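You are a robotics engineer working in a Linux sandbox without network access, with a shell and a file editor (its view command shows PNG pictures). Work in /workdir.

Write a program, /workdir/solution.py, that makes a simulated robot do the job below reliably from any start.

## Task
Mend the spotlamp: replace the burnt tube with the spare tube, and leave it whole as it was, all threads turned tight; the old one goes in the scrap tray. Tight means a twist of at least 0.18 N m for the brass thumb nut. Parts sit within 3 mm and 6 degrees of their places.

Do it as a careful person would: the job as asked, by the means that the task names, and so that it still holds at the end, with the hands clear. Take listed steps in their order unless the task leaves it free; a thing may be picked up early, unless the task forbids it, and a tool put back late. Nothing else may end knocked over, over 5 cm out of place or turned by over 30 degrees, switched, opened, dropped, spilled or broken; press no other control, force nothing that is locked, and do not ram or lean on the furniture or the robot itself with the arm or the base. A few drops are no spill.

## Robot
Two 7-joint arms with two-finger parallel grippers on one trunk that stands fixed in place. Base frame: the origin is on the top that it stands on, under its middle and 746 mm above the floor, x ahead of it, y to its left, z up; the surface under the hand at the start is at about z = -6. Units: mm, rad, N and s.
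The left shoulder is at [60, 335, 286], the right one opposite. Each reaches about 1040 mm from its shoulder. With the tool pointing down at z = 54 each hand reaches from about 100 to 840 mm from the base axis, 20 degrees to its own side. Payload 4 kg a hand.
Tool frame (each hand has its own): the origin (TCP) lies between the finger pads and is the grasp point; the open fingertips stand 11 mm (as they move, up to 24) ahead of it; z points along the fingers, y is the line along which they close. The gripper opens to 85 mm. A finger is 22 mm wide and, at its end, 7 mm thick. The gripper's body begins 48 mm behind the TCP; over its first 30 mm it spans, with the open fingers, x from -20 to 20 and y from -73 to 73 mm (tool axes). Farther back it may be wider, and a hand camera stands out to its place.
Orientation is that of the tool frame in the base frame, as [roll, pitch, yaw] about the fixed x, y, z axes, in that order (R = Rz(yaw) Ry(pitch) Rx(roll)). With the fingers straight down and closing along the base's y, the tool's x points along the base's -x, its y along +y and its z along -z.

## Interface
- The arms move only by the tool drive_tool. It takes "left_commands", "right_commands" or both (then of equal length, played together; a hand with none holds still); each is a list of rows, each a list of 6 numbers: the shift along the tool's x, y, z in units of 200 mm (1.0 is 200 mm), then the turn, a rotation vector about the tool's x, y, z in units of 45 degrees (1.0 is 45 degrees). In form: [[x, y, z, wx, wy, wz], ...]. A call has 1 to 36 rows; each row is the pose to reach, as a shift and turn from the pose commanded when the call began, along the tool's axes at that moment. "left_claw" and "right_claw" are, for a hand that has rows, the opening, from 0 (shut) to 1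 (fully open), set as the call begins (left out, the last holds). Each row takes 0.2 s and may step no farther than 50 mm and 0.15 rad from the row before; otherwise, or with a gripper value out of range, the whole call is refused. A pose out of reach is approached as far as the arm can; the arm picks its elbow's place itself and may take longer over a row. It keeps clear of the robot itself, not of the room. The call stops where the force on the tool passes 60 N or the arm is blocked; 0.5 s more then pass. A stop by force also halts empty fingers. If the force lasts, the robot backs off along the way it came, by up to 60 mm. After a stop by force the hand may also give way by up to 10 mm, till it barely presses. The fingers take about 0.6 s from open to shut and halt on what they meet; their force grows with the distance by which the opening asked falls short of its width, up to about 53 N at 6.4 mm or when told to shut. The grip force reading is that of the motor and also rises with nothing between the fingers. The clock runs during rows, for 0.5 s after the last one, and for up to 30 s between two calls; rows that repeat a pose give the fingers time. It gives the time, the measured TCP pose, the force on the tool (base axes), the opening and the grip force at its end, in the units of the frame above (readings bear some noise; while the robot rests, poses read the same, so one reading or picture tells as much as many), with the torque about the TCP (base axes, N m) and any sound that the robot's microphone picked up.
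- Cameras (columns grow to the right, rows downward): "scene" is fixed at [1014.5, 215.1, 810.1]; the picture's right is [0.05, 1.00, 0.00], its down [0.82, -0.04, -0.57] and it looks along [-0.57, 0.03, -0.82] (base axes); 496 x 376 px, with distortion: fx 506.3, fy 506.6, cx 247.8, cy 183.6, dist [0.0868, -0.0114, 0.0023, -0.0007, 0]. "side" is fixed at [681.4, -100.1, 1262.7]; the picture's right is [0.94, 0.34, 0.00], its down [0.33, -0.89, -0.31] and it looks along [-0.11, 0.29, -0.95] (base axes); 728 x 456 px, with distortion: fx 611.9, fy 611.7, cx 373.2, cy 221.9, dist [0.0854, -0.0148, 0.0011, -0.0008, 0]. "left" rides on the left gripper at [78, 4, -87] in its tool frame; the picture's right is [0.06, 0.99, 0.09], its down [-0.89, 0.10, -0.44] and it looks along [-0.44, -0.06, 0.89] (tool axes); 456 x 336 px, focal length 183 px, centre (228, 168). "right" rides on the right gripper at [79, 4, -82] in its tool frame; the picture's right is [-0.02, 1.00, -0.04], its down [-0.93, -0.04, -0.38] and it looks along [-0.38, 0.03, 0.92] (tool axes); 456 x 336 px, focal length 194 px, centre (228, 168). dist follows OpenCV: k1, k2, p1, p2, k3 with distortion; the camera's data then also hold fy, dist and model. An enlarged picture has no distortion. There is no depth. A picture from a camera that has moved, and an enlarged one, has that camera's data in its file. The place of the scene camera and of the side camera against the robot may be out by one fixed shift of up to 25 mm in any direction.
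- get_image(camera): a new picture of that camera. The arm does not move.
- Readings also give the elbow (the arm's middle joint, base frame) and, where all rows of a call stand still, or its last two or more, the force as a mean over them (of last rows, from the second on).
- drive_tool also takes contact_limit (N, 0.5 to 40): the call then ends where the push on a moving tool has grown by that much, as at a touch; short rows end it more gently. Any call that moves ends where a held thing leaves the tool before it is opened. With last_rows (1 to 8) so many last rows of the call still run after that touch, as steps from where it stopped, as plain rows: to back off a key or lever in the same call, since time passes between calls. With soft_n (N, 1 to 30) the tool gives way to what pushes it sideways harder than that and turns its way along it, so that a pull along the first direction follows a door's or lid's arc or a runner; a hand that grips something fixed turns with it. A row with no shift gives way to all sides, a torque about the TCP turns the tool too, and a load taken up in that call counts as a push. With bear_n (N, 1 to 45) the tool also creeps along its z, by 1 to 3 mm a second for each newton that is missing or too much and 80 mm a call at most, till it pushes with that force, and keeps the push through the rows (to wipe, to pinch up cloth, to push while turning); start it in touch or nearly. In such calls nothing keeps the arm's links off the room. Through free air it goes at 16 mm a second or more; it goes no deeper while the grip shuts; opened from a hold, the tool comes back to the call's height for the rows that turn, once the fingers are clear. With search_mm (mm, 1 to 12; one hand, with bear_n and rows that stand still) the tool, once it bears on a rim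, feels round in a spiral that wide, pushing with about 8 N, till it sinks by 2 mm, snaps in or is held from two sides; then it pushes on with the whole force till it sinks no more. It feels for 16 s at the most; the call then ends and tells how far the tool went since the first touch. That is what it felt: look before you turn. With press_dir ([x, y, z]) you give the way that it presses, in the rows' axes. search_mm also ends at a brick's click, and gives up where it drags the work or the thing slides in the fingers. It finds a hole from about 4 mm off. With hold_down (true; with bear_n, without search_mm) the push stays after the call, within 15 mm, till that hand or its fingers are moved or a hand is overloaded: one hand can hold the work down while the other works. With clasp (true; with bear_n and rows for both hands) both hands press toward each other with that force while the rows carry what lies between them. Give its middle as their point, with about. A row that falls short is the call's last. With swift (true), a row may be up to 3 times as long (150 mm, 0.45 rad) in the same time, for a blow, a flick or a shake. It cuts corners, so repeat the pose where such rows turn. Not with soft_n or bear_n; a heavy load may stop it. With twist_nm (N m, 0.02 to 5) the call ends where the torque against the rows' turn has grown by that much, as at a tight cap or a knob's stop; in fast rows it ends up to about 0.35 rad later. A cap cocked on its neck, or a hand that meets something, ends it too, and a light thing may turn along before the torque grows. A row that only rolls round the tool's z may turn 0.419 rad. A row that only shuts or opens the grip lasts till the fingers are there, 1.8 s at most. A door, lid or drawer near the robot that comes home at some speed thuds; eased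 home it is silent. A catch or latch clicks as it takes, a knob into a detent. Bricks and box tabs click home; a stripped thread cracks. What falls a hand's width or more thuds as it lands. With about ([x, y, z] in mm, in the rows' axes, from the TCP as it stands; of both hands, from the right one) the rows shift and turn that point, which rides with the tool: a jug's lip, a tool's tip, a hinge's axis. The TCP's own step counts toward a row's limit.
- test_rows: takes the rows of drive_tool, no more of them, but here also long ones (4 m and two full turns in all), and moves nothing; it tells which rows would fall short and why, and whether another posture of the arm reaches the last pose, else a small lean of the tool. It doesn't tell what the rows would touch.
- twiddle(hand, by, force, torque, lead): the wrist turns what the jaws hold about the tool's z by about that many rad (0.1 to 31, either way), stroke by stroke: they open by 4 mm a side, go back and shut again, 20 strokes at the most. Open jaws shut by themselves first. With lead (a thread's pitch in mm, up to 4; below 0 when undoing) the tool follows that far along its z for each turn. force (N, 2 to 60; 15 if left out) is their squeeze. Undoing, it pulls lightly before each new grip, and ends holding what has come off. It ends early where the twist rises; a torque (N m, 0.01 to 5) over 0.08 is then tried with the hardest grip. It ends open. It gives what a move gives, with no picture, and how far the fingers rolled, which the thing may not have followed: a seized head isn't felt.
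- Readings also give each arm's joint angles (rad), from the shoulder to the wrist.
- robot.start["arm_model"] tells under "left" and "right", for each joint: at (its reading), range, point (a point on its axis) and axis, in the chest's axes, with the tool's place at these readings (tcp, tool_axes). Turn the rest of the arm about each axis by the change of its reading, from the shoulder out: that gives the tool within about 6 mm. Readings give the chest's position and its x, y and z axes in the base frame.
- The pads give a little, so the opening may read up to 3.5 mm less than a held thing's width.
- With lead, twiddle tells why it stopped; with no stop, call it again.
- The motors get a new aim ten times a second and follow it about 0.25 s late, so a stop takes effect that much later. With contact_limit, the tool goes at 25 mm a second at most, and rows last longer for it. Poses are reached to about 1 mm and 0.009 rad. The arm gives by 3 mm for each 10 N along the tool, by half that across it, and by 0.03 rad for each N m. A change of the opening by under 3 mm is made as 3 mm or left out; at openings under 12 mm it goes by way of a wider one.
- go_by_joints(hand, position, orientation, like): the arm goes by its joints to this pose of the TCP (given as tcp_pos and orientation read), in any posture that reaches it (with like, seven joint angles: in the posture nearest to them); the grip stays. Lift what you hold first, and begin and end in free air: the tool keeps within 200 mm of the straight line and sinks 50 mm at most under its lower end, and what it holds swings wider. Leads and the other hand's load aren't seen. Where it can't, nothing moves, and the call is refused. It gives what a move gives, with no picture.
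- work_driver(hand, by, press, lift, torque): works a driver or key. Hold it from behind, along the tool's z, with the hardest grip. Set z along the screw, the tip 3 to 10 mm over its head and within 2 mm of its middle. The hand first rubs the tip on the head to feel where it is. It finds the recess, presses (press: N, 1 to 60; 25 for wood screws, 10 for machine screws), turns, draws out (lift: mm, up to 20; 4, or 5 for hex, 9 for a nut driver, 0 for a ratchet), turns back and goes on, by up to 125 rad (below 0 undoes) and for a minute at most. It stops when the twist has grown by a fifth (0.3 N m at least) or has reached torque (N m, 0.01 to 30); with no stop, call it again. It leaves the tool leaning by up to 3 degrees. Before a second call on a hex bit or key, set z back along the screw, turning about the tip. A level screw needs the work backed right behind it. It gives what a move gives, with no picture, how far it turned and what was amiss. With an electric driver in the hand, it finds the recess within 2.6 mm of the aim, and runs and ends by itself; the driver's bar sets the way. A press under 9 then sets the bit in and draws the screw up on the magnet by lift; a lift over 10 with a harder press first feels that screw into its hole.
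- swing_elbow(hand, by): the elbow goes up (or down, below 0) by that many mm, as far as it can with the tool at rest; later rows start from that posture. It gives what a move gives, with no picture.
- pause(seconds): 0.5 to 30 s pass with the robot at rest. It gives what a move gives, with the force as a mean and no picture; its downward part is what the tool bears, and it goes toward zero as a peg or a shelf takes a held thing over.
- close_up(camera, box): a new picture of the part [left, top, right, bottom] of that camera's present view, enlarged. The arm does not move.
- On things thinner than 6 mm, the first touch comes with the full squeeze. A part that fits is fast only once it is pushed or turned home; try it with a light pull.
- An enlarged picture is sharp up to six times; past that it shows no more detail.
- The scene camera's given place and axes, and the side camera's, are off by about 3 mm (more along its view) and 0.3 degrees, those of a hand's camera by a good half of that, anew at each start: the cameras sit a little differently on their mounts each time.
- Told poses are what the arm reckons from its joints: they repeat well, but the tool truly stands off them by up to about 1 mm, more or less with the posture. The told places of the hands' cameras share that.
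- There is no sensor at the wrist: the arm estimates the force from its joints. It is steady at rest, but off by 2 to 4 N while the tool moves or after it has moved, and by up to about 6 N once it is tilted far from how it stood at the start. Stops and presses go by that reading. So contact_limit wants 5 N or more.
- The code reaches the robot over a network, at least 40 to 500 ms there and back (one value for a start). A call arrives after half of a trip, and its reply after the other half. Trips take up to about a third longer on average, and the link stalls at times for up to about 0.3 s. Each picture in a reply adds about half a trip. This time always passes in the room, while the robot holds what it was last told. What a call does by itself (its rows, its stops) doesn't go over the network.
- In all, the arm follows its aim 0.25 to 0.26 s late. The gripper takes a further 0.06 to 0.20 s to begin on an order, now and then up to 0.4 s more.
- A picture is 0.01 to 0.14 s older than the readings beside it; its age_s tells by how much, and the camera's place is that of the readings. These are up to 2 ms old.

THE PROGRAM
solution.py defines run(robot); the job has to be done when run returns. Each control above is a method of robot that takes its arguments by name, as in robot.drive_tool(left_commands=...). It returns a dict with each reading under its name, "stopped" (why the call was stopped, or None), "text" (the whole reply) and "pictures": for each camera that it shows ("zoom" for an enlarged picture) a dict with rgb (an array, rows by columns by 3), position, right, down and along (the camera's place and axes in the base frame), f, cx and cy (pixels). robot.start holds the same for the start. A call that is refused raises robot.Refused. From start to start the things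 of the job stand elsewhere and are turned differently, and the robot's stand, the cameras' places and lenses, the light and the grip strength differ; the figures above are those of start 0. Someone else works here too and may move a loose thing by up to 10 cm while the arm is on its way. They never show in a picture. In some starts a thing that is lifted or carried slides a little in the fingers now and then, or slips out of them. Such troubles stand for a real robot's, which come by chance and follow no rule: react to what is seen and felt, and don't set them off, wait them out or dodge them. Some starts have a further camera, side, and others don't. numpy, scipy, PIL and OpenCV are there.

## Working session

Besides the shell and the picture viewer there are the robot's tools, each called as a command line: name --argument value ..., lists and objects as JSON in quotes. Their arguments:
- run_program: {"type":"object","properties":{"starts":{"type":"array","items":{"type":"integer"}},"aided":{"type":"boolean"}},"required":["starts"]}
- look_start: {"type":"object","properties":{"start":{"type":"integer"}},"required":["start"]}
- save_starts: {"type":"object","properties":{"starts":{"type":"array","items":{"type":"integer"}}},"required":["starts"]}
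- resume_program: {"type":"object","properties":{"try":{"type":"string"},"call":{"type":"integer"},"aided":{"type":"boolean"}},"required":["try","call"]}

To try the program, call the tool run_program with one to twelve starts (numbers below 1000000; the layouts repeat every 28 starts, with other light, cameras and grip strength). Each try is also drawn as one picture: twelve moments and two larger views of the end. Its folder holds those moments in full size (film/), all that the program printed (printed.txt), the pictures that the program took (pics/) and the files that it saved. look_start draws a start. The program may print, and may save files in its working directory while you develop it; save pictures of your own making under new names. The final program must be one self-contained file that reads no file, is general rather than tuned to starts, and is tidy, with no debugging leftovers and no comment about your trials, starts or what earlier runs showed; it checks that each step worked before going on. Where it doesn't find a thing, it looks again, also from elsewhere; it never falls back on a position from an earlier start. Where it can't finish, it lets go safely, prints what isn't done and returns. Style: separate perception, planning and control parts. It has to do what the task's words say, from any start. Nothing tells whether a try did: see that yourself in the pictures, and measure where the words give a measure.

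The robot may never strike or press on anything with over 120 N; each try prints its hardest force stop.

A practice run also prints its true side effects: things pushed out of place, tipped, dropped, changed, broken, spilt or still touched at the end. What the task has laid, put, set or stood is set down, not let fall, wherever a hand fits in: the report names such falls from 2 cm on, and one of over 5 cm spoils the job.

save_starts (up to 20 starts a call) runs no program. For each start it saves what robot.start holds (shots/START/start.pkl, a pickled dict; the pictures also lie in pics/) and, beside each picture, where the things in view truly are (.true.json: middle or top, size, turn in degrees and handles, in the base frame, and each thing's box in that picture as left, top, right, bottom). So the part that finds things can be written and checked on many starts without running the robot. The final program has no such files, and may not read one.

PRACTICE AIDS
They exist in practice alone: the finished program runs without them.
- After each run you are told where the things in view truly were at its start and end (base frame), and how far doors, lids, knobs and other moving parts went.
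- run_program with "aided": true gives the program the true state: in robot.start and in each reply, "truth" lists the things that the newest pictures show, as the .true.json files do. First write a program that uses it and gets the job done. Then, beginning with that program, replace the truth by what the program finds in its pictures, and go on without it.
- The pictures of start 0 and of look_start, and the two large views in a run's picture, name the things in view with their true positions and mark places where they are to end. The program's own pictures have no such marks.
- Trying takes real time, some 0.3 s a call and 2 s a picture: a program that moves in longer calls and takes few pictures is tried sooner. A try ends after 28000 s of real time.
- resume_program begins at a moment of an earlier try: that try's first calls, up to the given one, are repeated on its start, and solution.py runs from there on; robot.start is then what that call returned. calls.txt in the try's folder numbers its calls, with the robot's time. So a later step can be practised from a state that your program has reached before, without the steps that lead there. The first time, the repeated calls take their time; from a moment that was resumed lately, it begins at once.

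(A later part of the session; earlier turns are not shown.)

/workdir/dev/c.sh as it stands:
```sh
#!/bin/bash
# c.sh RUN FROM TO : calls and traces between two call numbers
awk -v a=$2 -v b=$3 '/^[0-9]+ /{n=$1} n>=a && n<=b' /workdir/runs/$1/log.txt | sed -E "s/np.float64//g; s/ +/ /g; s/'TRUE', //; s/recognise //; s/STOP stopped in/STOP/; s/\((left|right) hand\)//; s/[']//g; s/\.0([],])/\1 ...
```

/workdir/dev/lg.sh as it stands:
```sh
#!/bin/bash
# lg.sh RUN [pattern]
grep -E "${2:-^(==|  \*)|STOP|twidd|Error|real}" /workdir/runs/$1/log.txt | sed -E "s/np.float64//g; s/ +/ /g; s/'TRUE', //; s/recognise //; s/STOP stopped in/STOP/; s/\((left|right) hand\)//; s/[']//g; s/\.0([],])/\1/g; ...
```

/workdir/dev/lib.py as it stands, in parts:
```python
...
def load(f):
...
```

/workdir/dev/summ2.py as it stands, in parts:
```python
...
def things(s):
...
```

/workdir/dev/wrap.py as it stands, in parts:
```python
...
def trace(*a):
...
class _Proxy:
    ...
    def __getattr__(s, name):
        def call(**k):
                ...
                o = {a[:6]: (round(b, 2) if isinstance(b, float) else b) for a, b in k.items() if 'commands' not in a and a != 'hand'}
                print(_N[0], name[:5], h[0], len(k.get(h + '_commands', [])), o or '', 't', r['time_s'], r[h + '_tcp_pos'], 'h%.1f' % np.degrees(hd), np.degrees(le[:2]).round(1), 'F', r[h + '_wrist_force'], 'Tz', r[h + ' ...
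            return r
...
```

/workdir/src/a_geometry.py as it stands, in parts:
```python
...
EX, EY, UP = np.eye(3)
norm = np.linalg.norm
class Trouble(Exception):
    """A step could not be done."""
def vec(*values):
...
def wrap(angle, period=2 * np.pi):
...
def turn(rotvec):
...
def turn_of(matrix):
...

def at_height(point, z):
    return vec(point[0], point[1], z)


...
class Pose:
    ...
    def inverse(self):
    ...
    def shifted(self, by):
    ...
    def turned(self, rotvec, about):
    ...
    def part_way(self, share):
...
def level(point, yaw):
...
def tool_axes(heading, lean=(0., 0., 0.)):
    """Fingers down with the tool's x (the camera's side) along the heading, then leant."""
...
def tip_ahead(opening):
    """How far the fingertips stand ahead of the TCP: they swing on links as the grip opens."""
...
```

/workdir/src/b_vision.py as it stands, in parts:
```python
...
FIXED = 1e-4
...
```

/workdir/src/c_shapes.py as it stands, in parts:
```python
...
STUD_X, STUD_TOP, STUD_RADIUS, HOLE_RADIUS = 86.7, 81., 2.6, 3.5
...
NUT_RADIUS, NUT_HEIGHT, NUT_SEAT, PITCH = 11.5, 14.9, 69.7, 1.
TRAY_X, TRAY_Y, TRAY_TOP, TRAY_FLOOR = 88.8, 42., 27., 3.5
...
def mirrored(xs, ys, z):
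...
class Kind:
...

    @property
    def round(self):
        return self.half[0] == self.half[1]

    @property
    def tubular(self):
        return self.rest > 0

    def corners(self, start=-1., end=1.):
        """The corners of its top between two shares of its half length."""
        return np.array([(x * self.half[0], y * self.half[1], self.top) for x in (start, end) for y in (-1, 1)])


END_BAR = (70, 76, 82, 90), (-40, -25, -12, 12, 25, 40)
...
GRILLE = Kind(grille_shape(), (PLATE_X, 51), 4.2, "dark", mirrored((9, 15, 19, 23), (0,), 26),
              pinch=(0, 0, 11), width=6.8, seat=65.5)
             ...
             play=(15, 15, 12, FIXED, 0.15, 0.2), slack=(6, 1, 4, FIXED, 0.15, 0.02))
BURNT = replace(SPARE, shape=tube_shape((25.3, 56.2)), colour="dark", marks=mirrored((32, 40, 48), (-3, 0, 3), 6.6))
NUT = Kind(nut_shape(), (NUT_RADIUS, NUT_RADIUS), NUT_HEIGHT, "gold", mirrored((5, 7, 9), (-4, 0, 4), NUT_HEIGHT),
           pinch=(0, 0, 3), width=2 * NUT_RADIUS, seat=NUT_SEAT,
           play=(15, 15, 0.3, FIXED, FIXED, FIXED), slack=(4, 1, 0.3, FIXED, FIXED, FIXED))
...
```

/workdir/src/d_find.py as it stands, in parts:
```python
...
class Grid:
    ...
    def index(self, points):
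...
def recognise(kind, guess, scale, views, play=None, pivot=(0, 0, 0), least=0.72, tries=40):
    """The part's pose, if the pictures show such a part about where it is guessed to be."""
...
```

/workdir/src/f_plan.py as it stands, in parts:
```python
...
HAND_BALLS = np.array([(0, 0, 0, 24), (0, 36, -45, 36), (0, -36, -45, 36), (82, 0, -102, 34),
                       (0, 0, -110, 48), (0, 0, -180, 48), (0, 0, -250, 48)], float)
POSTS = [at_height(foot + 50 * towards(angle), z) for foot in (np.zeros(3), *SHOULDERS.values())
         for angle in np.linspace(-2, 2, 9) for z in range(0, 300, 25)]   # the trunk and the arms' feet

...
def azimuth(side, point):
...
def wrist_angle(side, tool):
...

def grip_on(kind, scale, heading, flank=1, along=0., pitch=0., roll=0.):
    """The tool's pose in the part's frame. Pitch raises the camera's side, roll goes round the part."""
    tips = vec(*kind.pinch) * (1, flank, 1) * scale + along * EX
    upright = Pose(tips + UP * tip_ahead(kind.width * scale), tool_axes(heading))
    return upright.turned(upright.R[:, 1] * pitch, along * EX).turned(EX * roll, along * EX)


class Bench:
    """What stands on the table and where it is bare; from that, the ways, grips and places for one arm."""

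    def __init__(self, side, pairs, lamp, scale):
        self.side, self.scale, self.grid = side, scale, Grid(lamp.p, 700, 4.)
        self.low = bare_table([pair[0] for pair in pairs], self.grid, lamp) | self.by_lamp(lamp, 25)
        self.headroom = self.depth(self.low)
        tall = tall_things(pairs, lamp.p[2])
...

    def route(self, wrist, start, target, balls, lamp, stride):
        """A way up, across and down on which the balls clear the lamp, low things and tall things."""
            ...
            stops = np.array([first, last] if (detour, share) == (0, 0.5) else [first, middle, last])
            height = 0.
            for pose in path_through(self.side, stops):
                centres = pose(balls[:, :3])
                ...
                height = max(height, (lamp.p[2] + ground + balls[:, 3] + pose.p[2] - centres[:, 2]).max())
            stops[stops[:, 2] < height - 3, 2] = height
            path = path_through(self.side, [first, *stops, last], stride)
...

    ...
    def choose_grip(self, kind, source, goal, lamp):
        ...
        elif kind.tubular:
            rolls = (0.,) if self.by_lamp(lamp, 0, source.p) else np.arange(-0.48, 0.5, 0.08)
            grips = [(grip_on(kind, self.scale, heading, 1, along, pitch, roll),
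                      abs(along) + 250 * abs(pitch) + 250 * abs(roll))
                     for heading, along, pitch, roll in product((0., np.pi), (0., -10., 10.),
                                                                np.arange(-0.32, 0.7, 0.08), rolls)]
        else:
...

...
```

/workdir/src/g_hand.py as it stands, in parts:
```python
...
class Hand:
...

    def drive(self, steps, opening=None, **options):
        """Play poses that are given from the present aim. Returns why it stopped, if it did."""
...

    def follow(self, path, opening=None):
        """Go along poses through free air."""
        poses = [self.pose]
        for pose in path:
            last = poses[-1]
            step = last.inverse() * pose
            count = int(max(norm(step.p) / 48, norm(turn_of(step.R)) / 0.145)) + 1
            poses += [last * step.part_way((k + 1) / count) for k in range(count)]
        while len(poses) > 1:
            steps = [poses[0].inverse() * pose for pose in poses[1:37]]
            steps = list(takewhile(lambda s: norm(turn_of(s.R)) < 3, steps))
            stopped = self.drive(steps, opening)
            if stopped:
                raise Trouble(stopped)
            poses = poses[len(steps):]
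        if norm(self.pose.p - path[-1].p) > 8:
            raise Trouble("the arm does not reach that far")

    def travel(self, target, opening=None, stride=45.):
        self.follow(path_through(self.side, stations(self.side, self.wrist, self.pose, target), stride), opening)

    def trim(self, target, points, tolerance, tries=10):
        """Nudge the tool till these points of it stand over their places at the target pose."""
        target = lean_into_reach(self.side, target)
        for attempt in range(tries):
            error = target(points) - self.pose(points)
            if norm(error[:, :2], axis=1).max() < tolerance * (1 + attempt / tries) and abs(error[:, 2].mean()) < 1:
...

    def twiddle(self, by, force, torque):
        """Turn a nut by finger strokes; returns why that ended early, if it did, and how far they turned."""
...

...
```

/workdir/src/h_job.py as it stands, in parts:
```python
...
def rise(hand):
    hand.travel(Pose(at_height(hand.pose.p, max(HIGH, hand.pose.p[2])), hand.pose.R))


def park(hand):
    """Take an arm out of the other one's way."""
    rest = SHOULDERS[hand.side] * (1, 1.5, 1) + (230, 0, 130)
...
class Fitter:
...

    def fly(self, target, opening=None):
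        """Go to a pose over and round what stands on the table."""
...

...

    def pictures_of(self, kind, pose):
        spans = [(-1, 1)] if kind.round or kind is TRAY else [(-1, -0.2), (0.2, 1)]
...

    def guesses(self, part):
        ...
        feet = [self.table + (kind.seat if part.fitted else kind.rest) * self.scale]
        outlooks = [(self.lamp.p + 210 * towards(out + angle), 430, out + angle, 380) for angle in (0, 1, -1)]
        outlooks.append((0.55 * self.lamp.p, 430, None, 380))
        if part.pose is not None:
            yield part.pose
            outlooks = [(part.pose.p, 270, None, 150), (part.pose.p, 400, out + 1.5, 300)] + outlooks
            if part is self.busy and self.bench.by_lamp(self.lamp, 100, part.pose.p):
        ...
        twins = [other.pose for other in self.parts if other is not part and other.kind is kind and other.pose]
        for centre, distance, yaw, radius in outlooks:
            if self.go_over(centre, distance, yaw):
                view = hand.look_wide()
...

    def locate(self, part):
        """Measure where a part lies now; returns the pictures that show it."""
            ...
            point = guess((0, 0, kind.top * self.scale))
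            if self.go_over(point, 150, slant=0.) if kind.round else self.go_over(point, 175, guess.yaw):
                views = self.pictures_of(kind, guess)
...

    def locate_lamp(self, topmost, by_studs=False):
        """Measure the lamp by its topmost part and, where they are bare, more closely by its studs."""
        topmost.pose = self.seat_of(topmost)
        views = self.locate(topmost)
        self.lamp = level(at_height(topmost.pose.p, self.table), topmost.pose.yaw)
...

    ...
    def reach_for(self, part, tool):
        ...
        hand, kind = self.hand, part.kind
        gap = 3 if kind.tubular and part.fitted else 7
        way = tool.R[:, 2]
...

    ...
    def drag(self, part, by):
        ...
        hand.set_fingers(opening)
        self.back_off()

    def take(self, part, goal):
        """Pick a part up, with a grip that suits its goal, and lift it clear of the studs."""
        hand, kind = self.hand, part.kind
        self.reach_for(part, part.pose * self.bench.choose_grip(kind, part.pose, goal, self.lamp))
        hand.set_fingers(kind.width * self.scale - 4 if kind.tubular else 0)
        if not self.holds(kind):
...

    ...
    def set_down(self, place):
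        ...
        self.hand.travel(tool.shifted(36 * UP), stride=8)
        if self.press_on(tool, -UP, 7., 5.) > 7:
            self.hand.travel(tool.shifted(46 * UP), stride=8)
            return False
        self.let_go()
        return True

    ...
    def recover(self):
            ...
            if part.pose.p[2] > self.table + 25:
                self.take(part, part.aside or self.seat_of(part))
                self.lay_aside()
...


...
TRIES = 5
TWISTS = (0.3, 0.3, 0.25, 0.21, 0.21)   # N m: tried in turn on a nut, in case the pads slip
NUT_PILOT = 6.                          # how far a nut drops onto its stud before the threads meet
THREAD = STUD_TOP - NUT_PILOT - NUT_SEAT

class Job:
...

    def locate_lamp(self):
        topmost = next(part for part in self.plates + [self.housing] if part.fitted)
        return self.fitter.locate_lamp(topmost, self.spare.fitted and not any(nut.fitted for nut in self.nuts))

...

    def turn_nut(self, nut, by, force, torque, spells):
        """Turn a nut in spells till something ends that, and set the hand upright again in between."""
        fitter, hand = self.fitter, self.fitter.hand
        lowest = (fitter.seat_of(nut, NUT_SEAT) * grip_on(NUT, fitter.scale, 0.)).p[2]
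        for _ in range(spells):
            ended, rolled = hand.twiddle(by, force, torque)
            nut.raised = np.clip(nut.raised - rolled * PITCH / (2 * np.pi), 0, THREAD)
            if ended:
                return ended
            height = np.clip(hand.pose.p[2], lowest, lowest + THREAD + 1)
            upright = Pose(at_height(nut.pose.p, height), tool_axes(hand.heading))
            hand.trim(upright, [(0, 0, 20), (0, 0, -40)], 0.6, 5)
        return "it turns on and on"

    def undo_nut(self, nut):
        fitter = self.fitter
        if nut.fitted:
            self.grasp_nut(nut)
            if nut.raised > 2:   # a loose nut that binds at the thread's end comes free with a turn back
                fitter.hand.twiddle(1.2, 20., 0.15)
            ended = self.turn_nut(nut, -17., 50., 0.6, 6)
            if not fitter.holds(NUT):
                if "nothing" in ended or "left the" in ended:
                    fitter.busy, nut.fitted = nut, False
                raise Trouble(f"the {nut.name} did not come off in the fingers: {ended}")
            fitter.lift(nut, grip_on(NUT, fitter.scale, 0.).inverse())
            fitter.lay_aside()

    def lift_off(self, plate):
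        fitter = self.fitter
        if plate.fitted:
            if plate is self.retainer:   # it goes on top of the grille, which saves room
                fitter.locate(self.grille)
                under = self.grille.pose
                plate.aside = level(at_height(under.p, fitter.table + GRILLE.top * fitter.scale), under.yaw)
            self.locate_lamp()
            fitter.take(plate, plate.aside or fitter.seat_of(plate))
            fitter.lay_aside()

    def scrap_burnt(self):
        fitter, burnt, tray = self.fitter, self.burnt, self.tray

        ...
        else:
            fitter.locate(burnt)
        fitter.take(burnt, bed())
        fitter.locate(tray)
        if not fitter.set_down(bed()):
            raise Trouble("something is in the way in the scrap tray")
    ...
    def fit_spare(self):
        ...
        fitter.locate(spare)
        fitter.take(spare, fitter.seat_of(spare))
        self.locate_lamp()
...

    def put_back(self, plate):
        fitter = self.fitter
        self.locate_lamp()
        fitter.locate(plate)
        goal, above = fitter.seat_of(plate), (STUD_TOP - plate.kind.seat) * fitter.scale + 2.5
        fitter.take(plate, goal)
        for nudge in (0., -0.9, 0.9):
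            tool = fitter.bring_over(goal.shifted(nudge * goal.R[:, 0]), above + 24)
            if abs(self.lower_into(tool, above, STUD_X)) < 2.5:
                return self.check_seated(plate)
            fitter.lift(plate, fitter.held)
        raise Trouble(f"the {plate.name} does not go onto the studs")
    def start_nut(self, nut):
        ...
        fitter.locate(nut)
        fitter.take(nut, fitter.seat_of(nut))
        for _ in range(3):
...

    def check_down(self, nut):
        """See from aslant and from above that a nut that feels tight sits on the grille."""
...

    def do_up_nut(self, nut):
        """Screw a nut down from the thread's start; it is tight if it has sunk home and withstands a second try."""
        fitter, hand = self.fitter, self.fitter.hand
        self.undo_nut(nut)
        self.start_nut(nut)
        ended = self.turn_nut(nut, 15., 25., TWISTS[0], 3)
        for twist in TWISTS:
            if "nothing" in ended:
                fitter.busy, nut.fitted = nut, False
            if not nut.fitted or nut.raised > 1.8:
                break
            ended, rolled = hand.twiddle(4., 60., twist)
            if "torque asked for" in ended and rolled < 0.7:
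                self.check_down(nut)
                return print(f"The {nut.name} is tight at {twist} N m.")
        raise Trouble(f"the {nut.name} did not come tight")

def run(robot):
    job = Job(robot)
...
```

```bash
cd /workdir && for s in 19 20 26 3; do echo "--- $s"; n=$(grep -m1 '== step 3' runs/022_start$s/log.txt | awk '{print $NF}'); W=330 dev/c.sh 022_start$s 1 $n | grep -E 'twidd|== step [12]' | sed -E 's/ t [0-9.]+ / /; s/sup .* col [0-9.]+//; s/lead: -?1.0//; s/force: //; s/torque: //; s/twidd . 0//; s/STOP (.{40}).*\[rolled/STOP \1 [rolled/' ; done
```

```text
--- 19
== step 1 undo_nut [far thumb nut] call 57
== step 1 undo_nut [far thumb nut] call 71
88  {by: -17 50 0.6 } [720.9 94.3 98.8] h130.0 [-0.1 -0. ] F [0.5 0.6 -0.5] Tz -0.2 w 35.9 g 0.0 j -2.578 [rolled: -12.043]
89  {by: -17 50 0.6 } [721.4 93.9 101.1] h139.7 [ 0. -0.3] F [0 -1.1 0.4] Tz -0.07 w 35.6 g 0.0 j -2.698 [rolled: -12.741]
92  {by: -17 50 0.6 } [719.5 93.5 101.5] h-26.2 [-0.2 0.4] F [0.4 0.2 -1] Tz -0.22 w 35.6 g 0.0 j 0.101 STOP TORQUE [rolled: -3.281]
== step 1 undo_nut [far thumb nut] call 94
111  {by: 1.2 20 0.15 } [717.4 94.5 101.2] h-89.2 [-0.1 -0.1] F [2.4 -1.3 0.2] Tz -0.23 w 37.3 g 0.1 j 1.143 [rolled: 1.204]
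112  {by: -17 50 0.6 } [716.3 93 102.4] h-29.8 [0.3 0.5] F [0.7 0.4 0.6] Tz -0.18 w 36.7 g 0.0 j 0.154 STOP TORQUE [rolled: -4.032]
== step 1 undo_nut [far thumb nut] call 114
131  {by: 1.2 20 0.15 } [713.5 92.4 101.2] h-89.3 [0.4 0.2] F [-1.2 -1.1 0.5] Tz -0.26 w 37.5 g 0.0 j 1.161 [rolled: 1.204]
132  {by: -17 50 0.6 } [713.6 91.5 106.3] h140.6 [ 0.1 -0.1] F [-0.2 -1.4 -2.1] Tz -0.12 w 25.1 g 95.7 j -2.686 STOP it has come off its thread and is still  [rolled: -4.014]
== step 2 undo_nut [near thumb nut] call 139
149  {by: -17 50 0.6 } [622.5 -66.7 98] h124.4 [-0. -0.4] F [-0.7 -0.5 -2] Tz -0.18 w 37.5 g 0.6 j -2.672 [rolled: -12.217]
150  {by: -17 50 0.6 } [622.6 -66.8 100.2] h125.2 [-0.1 0.3] F [-0.3 -1.9 -1.2] Tz -0.04 w 37.5 g 0.0 j -2.679 [rolled: -12.566]
151  {by: -17 50 0.6 } [623.3 -67.8 105.4] h125.0 [-0.1 0.5] F [-0.1 -0.7 -2.1] Tz -0.16 w 25.1 g 95.4 j -2.677 STOP it has come off its thread and is still  [rolled: -3.142]
--- 20
== step 1 undo_nut [far thumb nut] call 52
61  {by: -17 50 0.6 } [602.2 -241.2 90.5] h-159.7 [-0.5 0.1] F [-0.2 -1.7 1.3] Tz 0.03 w 37.1 g 0.1 j 2.89 [rolled: -12.741]
63  {by: -17 50 0.6 } [602.4 -241.3 93.9] h-159.6 [ 0.7 -0.5] F [-1.5 -1.2 1.5] Tz -0.08 w 36.8 g 0.0 j 2.843 [rolled: -12.566]
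64  {by: -17 50 0.6 } [601.9 -241.5 96.8] h-159.3 [ 0.8 -0.3] F [-0.8 -2.3 0.4] Tz -0.1 w 35.8 g 0.1 j 2.836 [rolled: -12.566]
67  {by: -17 50 0.6 } [602.3 -240.9 94.5] h26.8 [ 0.3 -0.3] F [0.1 -0.4 1.4] Tz -0.09 w 35.8 g 0.2 j 0.264 STOP TORQUE [rolled: -0.035]
== step 1 undo_nut [far thumb nut] call 69
79  {by: 1.2 20 0.15 } [602.4 -241.1 94.5] h-58.9 [ 0.1 -0. ] F [-0.3 0.4 1.4] Tz 0.05 w 37.1 g 0.1 j -0.981 [rolled: 1.204]
80  {by: -17 50 0.6 } [601.9 -240.9 100] h-159.0 [ 0.1 -0.1] F [-1.4 -1.5 -0.1] Tz -0.29 w 25.0 g 72.0 j 2.833 STOP it has come off its thread and is still  [rolled: -4.538]
== step 2 undo_nut [near thumb nut] call 88
99  {by: -17 50 0.6 } [427.9 -191.4 91] h-118.5 [0.7 0.2] F [-0.7 -1.1 0.2] Tz -0.15 w 35.5 g 0.0 j 2.967 [rolled: -13.265]
100  {by: -17 50 0.6 } [427.9 -190.9 93.7] h-118.4 [0.2 0.3] F [-1.1 -0.5 0.7] Tz 0.03 w 35.5 g 0.0 j 2.969 [rolled: -12.566]
102  {by: -17 50 0.6 } [427.1 -191.9 100.5] h-118.8 [-0.1 -0. ] F [0.7 -1.3 0.2] Tz -0.11 w 24.0 g 71.7 j 2.948 STOP it has come off its thread and is still  [rolled: -12.566]
--- 26
== step 1 undo_nut [far thumb nut] call 52
61  {by: -17 50 0.6 } [649.4 339 99.4] h-169.6 [-0.8 0.4] F [0.4 -1.7 -0.1] Tz -0.2 w 37.6 g 0.0 j -2.815 [rolled: -12.741]
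63  {by: -17 50 0.6 } [649.4 339 101.6] h-169.8 [ 0.4 -0.9] F [2.1 -1 0] Tz -0.02 w 37.6 g 0.1 j -2.859 [rolled: -12.566]
65  {by: -17 50 0.6 } [649.6 339.3 103.5] h34.0 [ 0.2 -0.5] F [0.5 -1.4 0.2] Tz -0.19 w 37.2 g 0.0 j -0.499 STOP TORQUE [rolled: -6.528]
== step 1 undo_nut [far thumb nut] call 67
76  {by: 1.2 20 0.15 } [649.2 338.9 102.1] h-68.2 [ 0.1 -0.2] F [1.7 -0.6 -0.7] Tz -0.03 w 36.0 g 0.0 j 1.038 [rolled: 1.204]
77  {by: -17 50 0.6 } [649 339 107.2] h-168.4 [ 0.1 -0.3] F [-0.7 -1.9 0.2] Tz -0.23 w 24.4 g 80.5 j -2.892 STOP it has come off its thread and is still  [rolled: -4.538]
== step 2 undo_nut [near thumb nut] call 85
94  {by: -17 50 0.6 } [556 181.3 98.3] h-176.8 [-0.1 0.7] F [-1.4 -1 0.2] Tz 0.12 w 37.2 g 0.1 j -2.934 [rolled: -12.915]
95  {by: -17 50 0.6 } [556 181.2 100.6] h-176.7 [-0.2 0.2] F [-0.8 -0.8 -0.2] Tz 0.05 w 36.0 g 0.1 j -2.946 [rolled: -12.566]
96  {by: -17 50 0.6 } [555.5 181.2 102] h-177.1 [-0.2 -0.9] F [0.8 -1.1 -0.6] Tz -0.05 w 36.0 g 0.1 j -2.939 [rolled: -12.566]
98  {by: -17 50 0.6 } [555.6 181.1 102.2] h15.2 [ 0.3 -0. ] F [0.1 -1 0.1] Tz -0.1 w 36.9 g 0.1 j -0.511 STOP TORQUE [rolled: -3.264]
== step 2 undo_nut [near thumb nut] call 100
110  {by: 1.2 20 0.15 } [555.8 181.5 102.3] h-85.9 [-0. 0.] F [1 -1.2 0] Tz -0.13 w 37.6 g 0.0 j 0.958 [rolled: 1.204]
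111  {by: -17 50 0.6 } [555.9 181.2 103.2] h26.4 [-0.1 0.1] F [0.6 -1.8 0.5] Tz 0.11 w 37.2 g 0.1 j -0.654 STOP TORQUE [rolled: -4.957]
== step 2 undo_nut [near thumb nut] call 113
124  {by: 1.2 20 0.15 } [556 181.4 102.5] h-86.2 [-0.1 -0.3] F [-0.1 -1 -0.3] Tz -0.25 w 37.2 g 0.0 j 0.972 [rolled: 1.204]
125  {by: -17 50 0.6 } [555.1 181.6 108.1] h-176.4 [ 0.1 -0.2] F [0.4 -1.4 -1.7] Tz -0.28 w 24.8 g 80.9 j -2.946 STOP it has come off its thread and is still  [rolled: -4.712]
--- 3
== step 1 undo_nut [far thumb nut] call 52
62  {by: -17 50 0.6 } [609.3 302.9 97.3] h-163.8 [-0.1 -0.6] F [0.3 0.1 -1] Tz -0.03 w 34.6 g 0.1 j -2.847 [rolled: -12.915]
63  {by: -17 50 0.6 } [608 302.8 99.1] h-163.3 [ 0.6 -0.1] F [0.8 -1.1 -1.7] Tz 0.1 w 34.6 g 0.0 j -2.939 [rolled: -12.566]
65  {by: -17 50 0.6 } [608.6 302.9 101.3] h-173.8 [-0.8 0.2] F [0.3 -0.8 -0.5] Tz 0.06 w 34.6 g 0.0 j -2.789 [rolled: -12.392]
70  {by: -17 50 0.6 } [608.3 303 106.8] h-173.6 [-0. 0.1] F [0 -0.6 -1.1] Tz 0.11 w 23.1 g 58.0 j -2.81 STOP it has come off its thread and is still  [rolled: -6.283]
== step 2 undo_nut [near thumb nut] call 78
87  {by: -17 50 0.6 } [473.3 194.2 96.7] h-168.3 [-0.2 -0. ] F [0.3 -1.2 0] Tz 0.08 w 35.7 g 0.1 j -2.927 [rolled: -13.09]
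90  {by: -17 50 0.6 } [473.5 193.7 98.7] h-168.2 [-0.3 -0.4] F [0.7 -1.3 -0.7] Tz 0.03 w 35.7 g 0.1 j -2.927 [rolled: -12.566]
93  {by: -17 50 0.6 } [472.5 192.1 101.7] h-168.8 [ 0.1 -0. ] F [1 0 0.3] Tz 0.09 w 35.7 g 0.0 j -2.944 [rolled: -12.566]
96  {by: -17 50 0.6 } [473.3 193.4 108.6] h-168.4 [ 0.3 -0.5] F [-1.4 -0.3 -1.6] Tz 0.03 w 24.1 g 57.6 j -2.93 STOP it has come off its thread and is still  [rolled: -9.425]
```

```bash
cd /workdir && cat > /tmp/j.py <<'E'
import pickle,numpy as np
np.set_printoptions(precision=2,suppress=True,linewidth=200)
for s in range(28):
    d=pickle.load(open(f'shots/{s}/start.pkl','rb'))
    print(s,*[(f"{h[0]} {np.array(d[h+'_tcp_pos']).round().astype(int)} {np.array(d[h+'_joint angles'])[[0,1,2,4,6]]}") for h in('left','right')])
E
python3 /tmp/j.py | sed -E 's/ +/ /g'; dev/lg.sh 022_start22 'STOP|SETBACK|its end' | head -5
```

```text
0 l [469 496 353] [ 0.05 0.34 0.64 -0.2 -2.56] r [369 71 284] [ 0.91 0.49 -0. 0. 2.23]
1 l [402 438 309] [ 0.12 0.13 0.5 -0.07 -2.75] r [374 43 298] [ 0.91 0.44 0.07 -0.03 2.3 ]
2 l [408 431 344] [ 0.36 0.14 0.76 -0.1 -2.74] r [374 36 342] [ 0.87 0.41 0.02 -0.01 2.29]
3 l [507 506 307] [ 0.09 0.48 0.78 -0.33 -2.48] r [376 15 365] [ 0.85 0.37 0.04 -0.02 2.33]
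4 l [439 448 306] [ 0.43 0.29 0.98 -0.25 -2.56] r [375 -13 267] [ 0.78 0.36 -0.01 0. 2.35]
5 l [444 315 280] [-0.82 0.5 -1.29 0.5 2.58] r [374 -40 278] [ 0.65 0.32 -0.12 0.04 2.36]
6 l [408 212 310] [-0.16 0.2 -0.58 0.11 2.7 ] r [366 -84 334] [ 0.44 0.21 -0.3 0.06 2.4 ]
7 l [390 244 357] [-0.78 0.62 -1.78 0.61 2.16] r [ 499 -336 244] [ 0.61 0.47 0.93 -0.39 -2.74]
8 l [430 163 355] [-0.08 0.29 -0.68 0.18 2.54] r [ 413 -203 347] [-0.49 0.32 -1.13 0.29 2.49]
9 l [460 -14 361] [ 0.58 0.55 -0.26 0.13 2.34] r [ 458 -429 316] [ 0.6 0.41 1.24 -0.39 -2.47]
10 l [422 184 313] [ 0.01 0.24 -0.47 0.11 2.65] r [ 497 -221 292] [-0.41 0.57 -1.1 0.51 2.44]
11 l [460 450 254] [ 0.2 0.35 0.68 -0.23 -2.61] r [457 -55 250] [ 0.38 0.49 -0.36 0.18 2.39]
12 l [460 2 275] [ 0.7 0.52 0.02 -0.01 2.46] r [ 442 -317 260] [-0.87 0.69 -1.52 0.7 2.37]
13 l [408 476 352] [ 0.3 0.19 0.87 -0.14 -2.57] r [376 18 300] [0.83 0.39 0. 0. 2.31]
14 l [398 484 358] [ 0.16 0.15 0.7 -0.1 -2.59] r [376 2 340] [ 0.83 0.35 0.03 -0.01 2.34]
15 l [479 257 322] [-0.59 0.59 -1.32 0.56 2.44] r [ 441 -131 259] [ 0.04 0.4 -0.63 0.25 2.43]
16 l [408 632 277] [-0.63 0.39 0.13 -0.05 -2.38] r [374 45 268] [ 0.89 0.46 0.03 -0.01 2.28]
17 l [543 -22 284] [ 0.58 0.74 -0.11 0.07 2.48] r [ 489 -476 293] [ 0.26 0.45 0.92 -0.36 -2.47]
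18 l [401 458 327] [ 0.42 0.17 0.93 -0.14 -2.6 ] r [376 9 277] [ 0.81 0.39 -0.01 0. 2.32]
19 l [489 238 260] [-0.48 0.59 -1.13 0.55 2.43] r [ 499 -335 260] [-0.58 0.49 -0.88 0.39 2.8 ]
20 l [460 0 361] [ 0.61 0.52 -0.15 0.07 2.4 ] r [ 501 -483 319] [ 0.27 0.49 1. -0.41 -2.43]
21 l [466 600 273] [-0.22 0.48 0.59 -0.27 -2.32] r [373 52 301] [ 0.91 0.45 0.04 -0.02 2.27]
22 l [413 353 306] [ 1.95 -0.5 1.53 0.5 2.64] r [374 -38 280] [ 0.65 0.32 -0.13 0.04 2.36]
23 l [439 546 271] [-0.14 0.36 0.54 -0.19 -2.43] r [374 39 273] [ 0.87 0.45 0. -0. 2.28]
24 l [404 364 286] [ 1.95 -0.7 1.35 0.69 2.43] r [373 -46 343] [ 0.63 0.27 -0.14 0.04 2.37]
25 l [413 633 283] [-0.59 0.39 0.18 -0.07 -2.37] r [376 18 316] [ 0.84 0.39 0.01 -0. 2.31]
26 l [403 440 329] [ 0.21 0.13 0.61 -0.08 -2.73] r [376 21 322] [0.84 0.39 0. 0. 2.31]
27 l [431 456 264] [ 0.2 0.27 0.68 -0.18 -2.61] r [454 -74 346] [ 0.44 0.39 -0.21 0.08 2.5 ]
4 drive l 9 t 9.4 [629.5 157.6 346.1] h-144.6 [-0.4 -1.1] F [-0.8 0.7 -1.2] Tz 0.03 w 85.0 g 0.0 j 1.845 [left hand out of reach approached as far as the arm can: row 7 (row 7: joint 1 at its end (1 is at the s
 * SETBACK the arm does not reach that far
5 drive l 3 t 10.2 [629.7 157.8 349.4] h-144.6 [-0.4 -1.3] F [-1.4 0.9 -0.8] Tz -0.08 w 85.0 g 0.0 j 1.852 [left hand out of reach approached as far as the arm can: row 1 (row 1: joint 1 at its end (1 is at the
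 * SETBACK the arm does not reach that far
6 drive l 3 t 10.9 [630.1 159.5 353] h-144.6 [-1. -1.4] F [-2.1 1.3 -0.6] Tz -0.04 w 85.0 g 0.0 j 1.859 [left hand out of reach approached as far as the arm can: row 1 (row 1: joint 1 at its end (1 is at the sh
```

```bash
cd /workdir && cp -r src /tmp/src_022 && cat > /tmp/ed.py <<'E'
import re
def sub(f, old, new, n=1):
    p='/workdir/src/'+f; s=open(p).read()
    assert s.count(old)==n, (f, s.count(old), old)
    open(p,'w').write(s.replace(old,new))
def between(f, a, b, new):
    p='/workdir/src/'+f; s=open(p).read()
    assert s.count(a)==1, (f,a,s.count(a))
    i=s.index(a); j=s.index(b,i+1)
    open(p,'w').write(s[:i]+new+s[j:])
E
cp /tmp/ed.py dev/ed.py; cat > /tmp/e1.py <<'E'
exec(open('/workdir/dev/ed.py').read())
sub('a_geometry.py','''    @property
    def yaw(self):''','''    def unrolled(self):
        """The same x axis, with the y axis level."""
        return self.turned(-self.R[:, 0] * np.arctan2(self.R[2, 1], self.R[2, 2]), self.p)

    @property
    def yaw(self):''')
sub('c_shapes.py','''colour="dark", marks=mirrored((32, 40, 48), (-3, 0, 3), 6.6))''','''colour="dark", marks=mirrored((32, 40, 48), (-3, 0, 3), 6.6),
                play=(15, 15, 0.5, FIXED, 0.005, 0.2), slack=(6, 1, 0.3, FIXED, 0.01, 0.02))''')
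# planning
sub('f_plan.py','''                       (0, 0, -110, 48), (0, 0, -180, 48), (0, 0, -250, 48)], float)''','''                       (0, 0, -110, 48), (0, 0, -180, 48), (0, 0, -250, 48)], float)
OPEN_FINGER_BALLS = np.array([(0, 46, -4, 16), (0, -46, -4, 16)], float)
FINGER_WIDTH, FINGER_THICKNESS, TUBE_GAP = 22., 7., 4.''')
between('f_plan.py','def grip_on(','class Bench','''def grip_on(kind, scale, heading, flank=1, along=0., pitch=0., roll=0.):
    """The tool's pose in the part's frame. Pitch raises the camera's side, roll goes round the part.

    However the tool leans, the lowest corner of its fingers goes no deeper than the part's pinch.
    """
    tips = vec(*kind.pinch) * (1, flank, 1) * scale + along * EX
    sag = (FINGER_WIDTH / 2 * abs(np.sin(pitch))
           + (kind.width / 2 + TUBE_GAP + FINGER_THICKNESS) * abs(np.sin(roll)))
    tips[2] = (tips[2] + sag) / np.cos(pitch)
    upright = Pose(tips + UP * tip_ahead(kind.width * scale), tool_axes(heading))
    return upright.turned(upright.R[:, 1] * pitch, along * EX).turned(EX * roll, along * EX)


''')
sub('f_plan.py','''    def route(self, wrist''','''    def safe_height(self, tool, balls, lamp):
        """The least height of the TCP at which the balls pass over the lamp and low things."""
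        centres = tool(balls[:, :3])
        ground = np.where(self.by_lamp(lamp, 25 + balls[:, 3:], centres), 94 * self.scale + 14, 46)
        return (lamp.p[2] + ground + balls[:, 3] + tool.p[2] - centres[:, 2]).max()

    def route(self, wrist''')
between('f_plan.py','            height = 0.\n','            stops[stops[:, 2]','''            height = max(self.safe_height(pose, balls, lamp) for pose in path_through(self.side, stops))
''')
sub('f_plan.py','np.arange(-0.48, 0.5, 0.08)','np.linspace(-0.18, 0.18, 7)')
sub('f_plan.py','abs(along) + 250 * abs(pitch) + 250 * abs(roll))','abs(along) + 250 * abs(pitch) + 600 * abs(roll))')
sub('f_plan.py','np.arange(-0.32, 0.7, 0.08)','np.arange(-0.32, 0.75, 0.08)')
# hand
between('g_hand.py','    def follow(self','    def travel','''    def follow(self, path, opening=None):
        """Go along poses through free air."""
        for poses in (path, path[-1:]):
            self._play(poses, opening)
            if norm(self.reading("wrist_force")) > 2 * TOUCH:
                raise Trouble("the hand has met something")
            if norm(self.pose.p - path[-1].p) < 8:
                return
        raise Trouble("the arm does not reach that far")

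    def _play(self, path, opening):
        poses = [self.pose]
        for pose in path:
            last = poses[-1]
            step = last.inverse() * pose
            count = int(max(norm(step.p) / 48, norm(turn_of(step.R)) / 0.145)) + 1
            poses += [last * step.part_way((k + 1) / count) for k in range(count)]
        while len(poses) > 1:
            steps = [poses[0].inverse() * pose for pose in poses[1:37]]
            steps = list(takewhile(lambda s: norm(turn_of(s.R)) < 3, steps))
            stopped = self.drive(steps, opening)
            if stopped:
                raise Trouble(stopped)
            poses = poses[len(steps):]

''')
sub('g_hand.py','''    def drive(self, steps''','''    @property
    def twisted(self):
        """Whether the shoulder faces away from the hand, where it soon meets its stop."""
        return abs(wrap(self.reading("joint angles")[0] + azimuth(self.side, self.pose.p))) > 1.5

    def untwist(self):
        """Bring the arm into its plain posture, the elbow up, with the tool a little higher."""
        roll = wrist_angle(self.side, self.pose) * (-1 if self.side == "left" else 1)
        plain = [-azimuth(self.side, self.pose.p), 0.3, 0., 1.3, 0., 1.5, roll]
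        self.reply = self.robot.go_by_joints(hand=self.side, position=(self.pose.p + 50 * UP).tolist(),
                                             orientation=self.reading("orientation"), like=[float(x) for x in plain])

    def drive(self, steps''')
sub('g_hand.py','''    def twiddle(self''','''    def roll(self, by, lead=0., **options):
        """Turn about the tool's z by less than a half turn, going along it by the lead for each turn."""
        angles = np.linspace(0, by, int(abs(by) / 0.14) + 2)[1:]
        return self.drive([Pose(UP * lead * angle / (2 * np.pi), turn(UP * angle)) for angle in angles], **options)

    def twiddle(self''')
# job
sub('h_job.py','''hand.pose.p[2])), hand.pose.R))

''','''hand.pose.p[2])), hand.pose.R))
    if hand.twisted:
        hand.untwist()

''')
between('h_job.py','    def fly(self','    def pictures_of','''    def balls(self):
        """Balls in the tool's frame that cover the hand and what it holds."""
        if self.held is None:
            return np.vstack([HAND_BALLS, OPEN_FINGER_BALLS])
        kind = self.busy.kind
        rim = np.vstack([kind.corners(-share, share) for share in (1, 0.33)]) * (1, 1, 0) * self.scale
        return np.vstack([HAND_BALLS, np.c_[self.held(rim), np.full(len(rim), kind.rest)]])

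    def fly(self, target, opening=None):
        """Go to a pose over and round what stands on the table."""
        hand, stride = self.hand, 45 if self.held is None else 30
        path = self.bench.route(hand.wrist, hand.pose, target, self.balls(), self.lamp, stride)
        gap = min(self.bench.clearance(pose, self.balls()) for pose in path); gap < 20 and trace("GAP", gap)  # DEV
        hand.follow(path, opening)

    # ---- looking

    def go_over(self, point, distance, headings=(), slant=0.25):
        """Put the camera over a point, at one of the headings if any are given. False if there is no room."""
        hand, bench, balls = self.hand, self.bench, self.balls()

        def cost(pose):
            too_low = max(bench.safe_height(pose, balls, self.lamp) - 12 - pose.p[2], 0)
            return bench.awkwardness(pose) + norm(pose.p - point) + 300 * norm(pose.R[:2, 2]) + 30 * too_low

        headings = headings or azimuth(hand.side, point) + np.arange(-2, 2.1, 0.5)
        tool = min((hand.viewpoint(point, distance + extra, heading, slant=slant)
                    for heading, extra in product(headings, (0, 25, 50, 80, 120))), key=cost)
        if bench.clearance(tool) < 0:
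            return False
        self.fly(tool, WIDE_OPEN if self.held is None else None)
        return True

''')
sub('h_job.py','''430, out + angle, 380) for angle in (0, 1, -1)]''','''430, both_ways(out + angle), 380)
                    for angle in (0, 1, -1)]''')
sub('h_job.py','430, None, 380))','430, (), 380))')
sub('h_job.py','[(part.pose.p, 270, None, 150), (part.pose.p, 400, out + 1.5, 300)]','[(part.pose.p, 270, (), 150), (part.pose.p, 400, both_ways(out + 1.5), 300)]')
sub('h_job.py','''        for centre, distance, yaw, radius in outlooks:
            if self.go_over(centre, distance, yaw):''','''        for centre, distance, headings, radius in outlooks:
            if self.go_over(centre, distance, headings):''')
sub('a_geometry.py','''def at_height(''','''def both_ways(angle):
    return angle, angle + np.pi


def at_height(''')
sub('h_job.py','            yield part.pose\n','            yield part.pose.unrolled()\n')
sub('h_job.py','''    def locate(self, part):''','''    def locate(self, part, headings=()):''')
sub('h_job.py','''            if self.go_over(point, 150, slant=0.) if kind.round else self.go_over(point, 175, guess.yaw):''',
'''            outlook = (150, headings, 0.) if kind.round else (175, headings or both_ways(guess.yaw))
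            if self.go_over(point, *outlook):''')
sub('h_job.py','def locate_lamp(self, topmost, by_studs=False):','def locate_lamp(self, topmost, by_studs, headings):')
sub('h_job.py','views = self.locate(topmost)','views = self.locate(topmost, headings)')
sub('h_job.py','gap = 3 if kind.tubular and part.fitted else 7','gap = (3 if part.fitted else TUBE_GAP) if kind.tubular else 7')
between('h_job.py','    def take(self','        hand.set_fingers(kind.width','''    def grip_for(self, part, goal):
        return self.bench.choose_grip(part.kind, part.pose, goal, self.lamp)

    def take(self, part, grip):
        """Pick a part up and lift it clear of the studs."""
        hand, kind = self.hand, part.kind
        self.reach_for(part, part.pose * grip)
''')
sub('h_job.py','self.take(part, part.aside or self.seat_of(part))','self.take(part, self.grip_for(part, part.aside or self.seat_of(part)))')
sub('h_job.py','fitter.take(plate, plate.aside or fitter.seat_of(plate))','fitter.take(plate, fitter.grip_for(plate, plate.aside or fitter.seat_of(plate)))')
sub('h_job.py','fitter.take(burnt, bed())','fitter.take(burnt, fitter.grip_for(burnt, bed()))')
sub('h_job.py','fitter.take(spare, fitter.seat_of(spare))','fitter.take(spare, fitter.grip_for(spare, fitter.seat_of(spare)))')
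sub('h_job.py','fitter.take(nut, fitter.seat_of(nut))','fitter.take(nut, fitter.grip_for(nut, fitter.seat_of(nut)))')
sub('h_job.py','''        if self.press_on(tool, -UP, 7., 5.) > 7:
            self.hand.travel(tool.shifted(46 * UP), stride=8)
            return False
''','''        sag = 12 * abs(tool.R[2, 1])   # a tool that leans sideways lands on its lower finger, which sinks as it opens
        if self.press_on(tool, -UP, 7., 5.) > 7 + sag:
            self.hand.travel(tool.shifted(46 * UP), stride=8)
            return False
        if sag > 1.5:
            self.hand.travel(self.hand.pose.shifted(sag * UP))
''')
sub('h_job.py','''        self.back_off()
        if part is not None:
''','''        self.back_off()
        if hand.twisted:
            rise(hand)
        if part is not None:
''')
sub('h_job.py','''    def locate_lamp(self):
        topmost = next(part for part in self.plates + [self.housing] if part.fitted)
        return self.fitter.locate_lamp(topmost, self.spare.fitted and not any(nut.fitted for nut in self.nuts))''',
'''    def locate_lamp(self, headings=()):
        topmost = next(part for part in self.plates + [self.housing] if part.fitted)
        by_studs = self.spare.fitted and not any(nut.fitted for nut in self.nuts)
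        return self.fitter.locate_lamp(topmost, by_studs, headings)''')
sub('h_job.py','''        fitter.locate(burnt)
        fitter.locate(tray)
        ends = tray.pose.inverse()(burnt.pose(BURNT.corners() * fitter.scale)) / fitter.scale
        if (np.abs(ends) > (TRAY_X, TRAY_Y, TRAY_TOP - 5)).any():''','''        burnt.pose = bed()
        fitter.locate(burnt)
        fitter.locate(tray)
        ends = bed().inverse()(burnt.pose(BURNT.corners() * fitter.scale)) / fitter.scale
        if (np.abs(ends) > (TRAY_X + 3, TRAY_Y + 3, 11)).any():''')
between('h_job.py','    def put_back(self','            if abs(self.lower_into(tool, above, STUD_X','''    def put_back(self, plate):
        """Lower a plate over the studs. They are measured with the hand turned as it will be, so its errors cancel."""
        fitter = self.fitter
        fitter.locate(plate)
        grip = fitter.grip_for(plate, fitter.seat_of(plate))
        self.locate_lamp([(fitter.seat_of(plate) * grip).yaw])
        goal, above = fitter.seat_of(plate), (STUD_TOP - plate.kind.seat) * fitter.scale + 2.5
        fitter.take(plate, grip)
        for nudge in (0 * EY, EY, -EY, EX, -EX):
            tool = fitter.bring_over(goal.shifted(1.3 * goal.R @ nudge), above + 24)
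''')
between('h_job.py','    def turn_nut(self','    def lift_off','''    def turn_nut(self, nut, by, force, torque, spells):
        """Turn a nut in spells, with the hand set upright again in between; returns what ended that early."""
        fitter, hand = self.fitter, self.fitter.hand
        lowest = (fitter.seat_of(nut, NUT_SEAT) * grip_on(NUT, fitter.scale, 0.)).p[2]
        for _ in range(spells):
            ended, rolled = hand.twiddle(by, force, torque)
            nut.raised = np.clip(nut.raised - rolled * PITCH / (2 * np.pi), 0, THREAD)
            if "nothing" in ended or "left the" in ended:
                fitter.busy, nut.fitted = nut, False
                raise Trouble(f"the {nut.name} has left the fingers")
            if ended:
                return ended
            height = np.clip(hand.pose.p[2], lowest, lowest + THREAD + 1)
            upright = Pose(at_height(nut.pose.p, height), tool_axes(hand.heading))
            hand.trim(upright, [(0, 0, 20), (0, 0, -40)], 0.6, 5)
        return ""

    def measure_rise(self, nut):
        """Leave a nut on its stud and see, from aslant and from above, how far it stands over the grille."""
        fitter = self.fitter
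        fitter.back_off()
        nut.pose = fitter.seat_of(nut)
        views = fitter.pictures_of(NUT, nut.pose) + fitter.locate(nut)
        pose = recognise(NUT, nut.pose, fitter.scale, views, (3, 3, 4) + (FIXED,) * 3, least=0.6) or nut.pose
        nut.raised = np.clip(pose.p[2] - fitter.seat_of(nut, NUT_SEAT).p[2], 0, THREAD)
        trace("raised", nut.raised)  # DEV

    def free_nut(self):
        """A nut that was let go at the very end of its thread binds; it comes off with a turn in and out in one grip."""
        hand = self.fitter.hand
        for turn_in in (1.3, 2.):
            hand.roll(hand.wrist + 0.7)
            hand.set_fingers(0)
            hand.roll(turn_in, PITCH, twist_nm=RUNNING_TWIST)
            if not any(hand.roll(-by, PITCH, twist_nm=RUNNING_TWIST) for by in (turn_in, 3.)):
                return
            hand.set_fingers(hand.opening + 10)

    def undo_nut(self, nut):
        fitter = self.fitter
        if not nut.fitted:
            return
        self.grasp_nut(nut)
        ended = self.turn_nut(nut, -9., 50., LOOSENING_TWIST, 1) if nut.raised < 2.5 else ""
        if not ended and TWIST_REACHED in self.turn_nut(nut, -17., 50., RUNNING_TWIST, 5) and nut.raised > 2.5:
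            self.free_nut()
        if not fitter.holds(NUT):
            self.measure_rise(nut)
            raise Trouble(f"the {nut.name} did not come off")
        fitter.lift(nut, grip_on(NUT, fitter.scale, 0.).inverse())
        seat = fitter.seat_of(self.grille)
        grille = recognise(GRILLE, seat, fitter.scale, fitter.pictures_of(GRILLE, seat))
        if grille is not None and grille(vec(*nut.seat, 0))[2] > seat.p[2] + 5 and grille.tilt > 0.025:
            fitter.put_down_here()
            fitter.busy, nut.fitted = None, True
            raise Trouble(f"the lamp comes up with the {nut.name}")
        fitter.lay_aside()

''')
between('h_job.py','    def check_down(self','def run(robot)','''    def do_up_nut(self, nut):
        """Screw a nut down from the thread's start; it is tight if it withstands the twist and has sunk home."""
        self.undo_nut(nut)
        self.start_nut(nut)
        self.turn_nut(nut, 15., 25., RUNNING_TWIST, 4)
        if nut.raised > 1.8 or TWIST_REACHED not in self.turn_nut(nut, 0.35, 60., TIGHT_TWIST, 5):
            raise Trouble(f"the {nut.name} did not come tight")
        self.turn_nut(nut, 0.2, 60., FINAL_TWIST, 1)
        self.measure_rise(nut)
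        if nut.raised > 3:
            raise Trouble(f"the {nut.name} sticks high on its stud")
        print(f"The {nut.name} is tight.")


''')
between('h_job.py','TWISTS = (0.3','THREAD =','''RUNNING_TWIST = 0.15     # N m: more than a free nut takes, and too little to turn the lamp along
TIGHT_TWIST = 0.22       # a nut has to withstand this to count as tight
FINAL_TWIST = 0.32       # a last short pull, for a margin
LOOSENING_TWIST = 0.6
TWIST_REACHED = "torque asked for"
NUT_PILOT = 6.           # how far a nut drops onto its stud before the threads meet
''')
E
python3 /tmp/e1.py && sed -i "s/'j', r\[h + '_joint angles'\]\[6\]/'j', r[h + '_joint angles'][6], 'j1 %.1f' % (r[h + '_joint angles'][0] + azimuth(h, vec(*r[h + '_tcp_pos'])))/" dev/wrap.py && python3 dev/build.py dev && grep -n "LYING\|^FIXED" src/b_vision.py; sed -n '/^def fit_shape/,$p' src/b_vision.py
```

```text
217:FIXED = 1e-4
218:LYING = (15, 15, 0.3, FIXED, FIXED, 0.2)
221:def fit_shape(shape, pose, scale, views, play=LYING, reach=4., pivot=(0, 0, 0), stretch=1e-6, mount_play=None):
def fit_shape(shape, pose, scale, views, play=LYING, reach=4., pivot=(0, 0, 0), stretch=1e-6, mount_play=None):
    """Move a shape until its edges lie on those of the pictures.

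    `play` is how far it may be off along and about its own axes (through `pivot`), `stretch` how
    far its scale may. With `mount_play` the views' common camera error is solved for as well.
    """
    spread = np.r_[play, stretch, np.full(6, 1e-7) if mount_play is None else mount_play]
    gone = np.zeros(13)
    if mount_play is not None:
        gone[7:] = views[0].mount
    for width in np.r_[np.geomspace(reach, 0.8, 5), 0.8]:
        found = [match_edges(shape, pose, scale, view, width) for view in views]
        found = [f for f in found if f is not None]
        if not found:
            return Fit(pose, scale)
        for softness in (0.6 * width, 0.35 * width, 0.25 * width):
            hinge, rows, errors = pose(pivot), [], []
            for f in found:
                points, error, slope = misses(f, pose, scale)
                errors.append(error)
                rows.append(np.column_stack([
                    slope @ pose.R, np.cross(points - hinge, slope) @ pose.R, (slope @ pose.R * f.local).sum(1),
                    -slope @ f.view.axes, -np.cross(points - f.view.eye, slope) @ f.view.axes]))
            rows, errors = np.concatenate(rows) * spread, np.concatenate(errors)
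            sure = np.concatenate([f.weights for f in found])
            weights = sure / (1 + (errors / softness) ** 2) / max(0.5, softness) ** 2
            step = -spread * np.linalg.solve(rows.T @ (rows * weights[:, None]) + np.eye(13),
                                             rows.T @ (weights * errors) + gone / spread)
            gone += step
            pose = pose.turned(pose.R @ step[3:6], hinge).shifted(pose.R @ step[:3])
            scale += step[6]
            if mount_play is not None:
                for view in views:
                    view.remount(gone[7:].copy())
    return Fit(pose, scale, np.mean((sure > 0.15) & (np.abs(errors) < 0.6)),
               np.mean(sure * np.exp(-(errors / 0.25) ** 2)))
```

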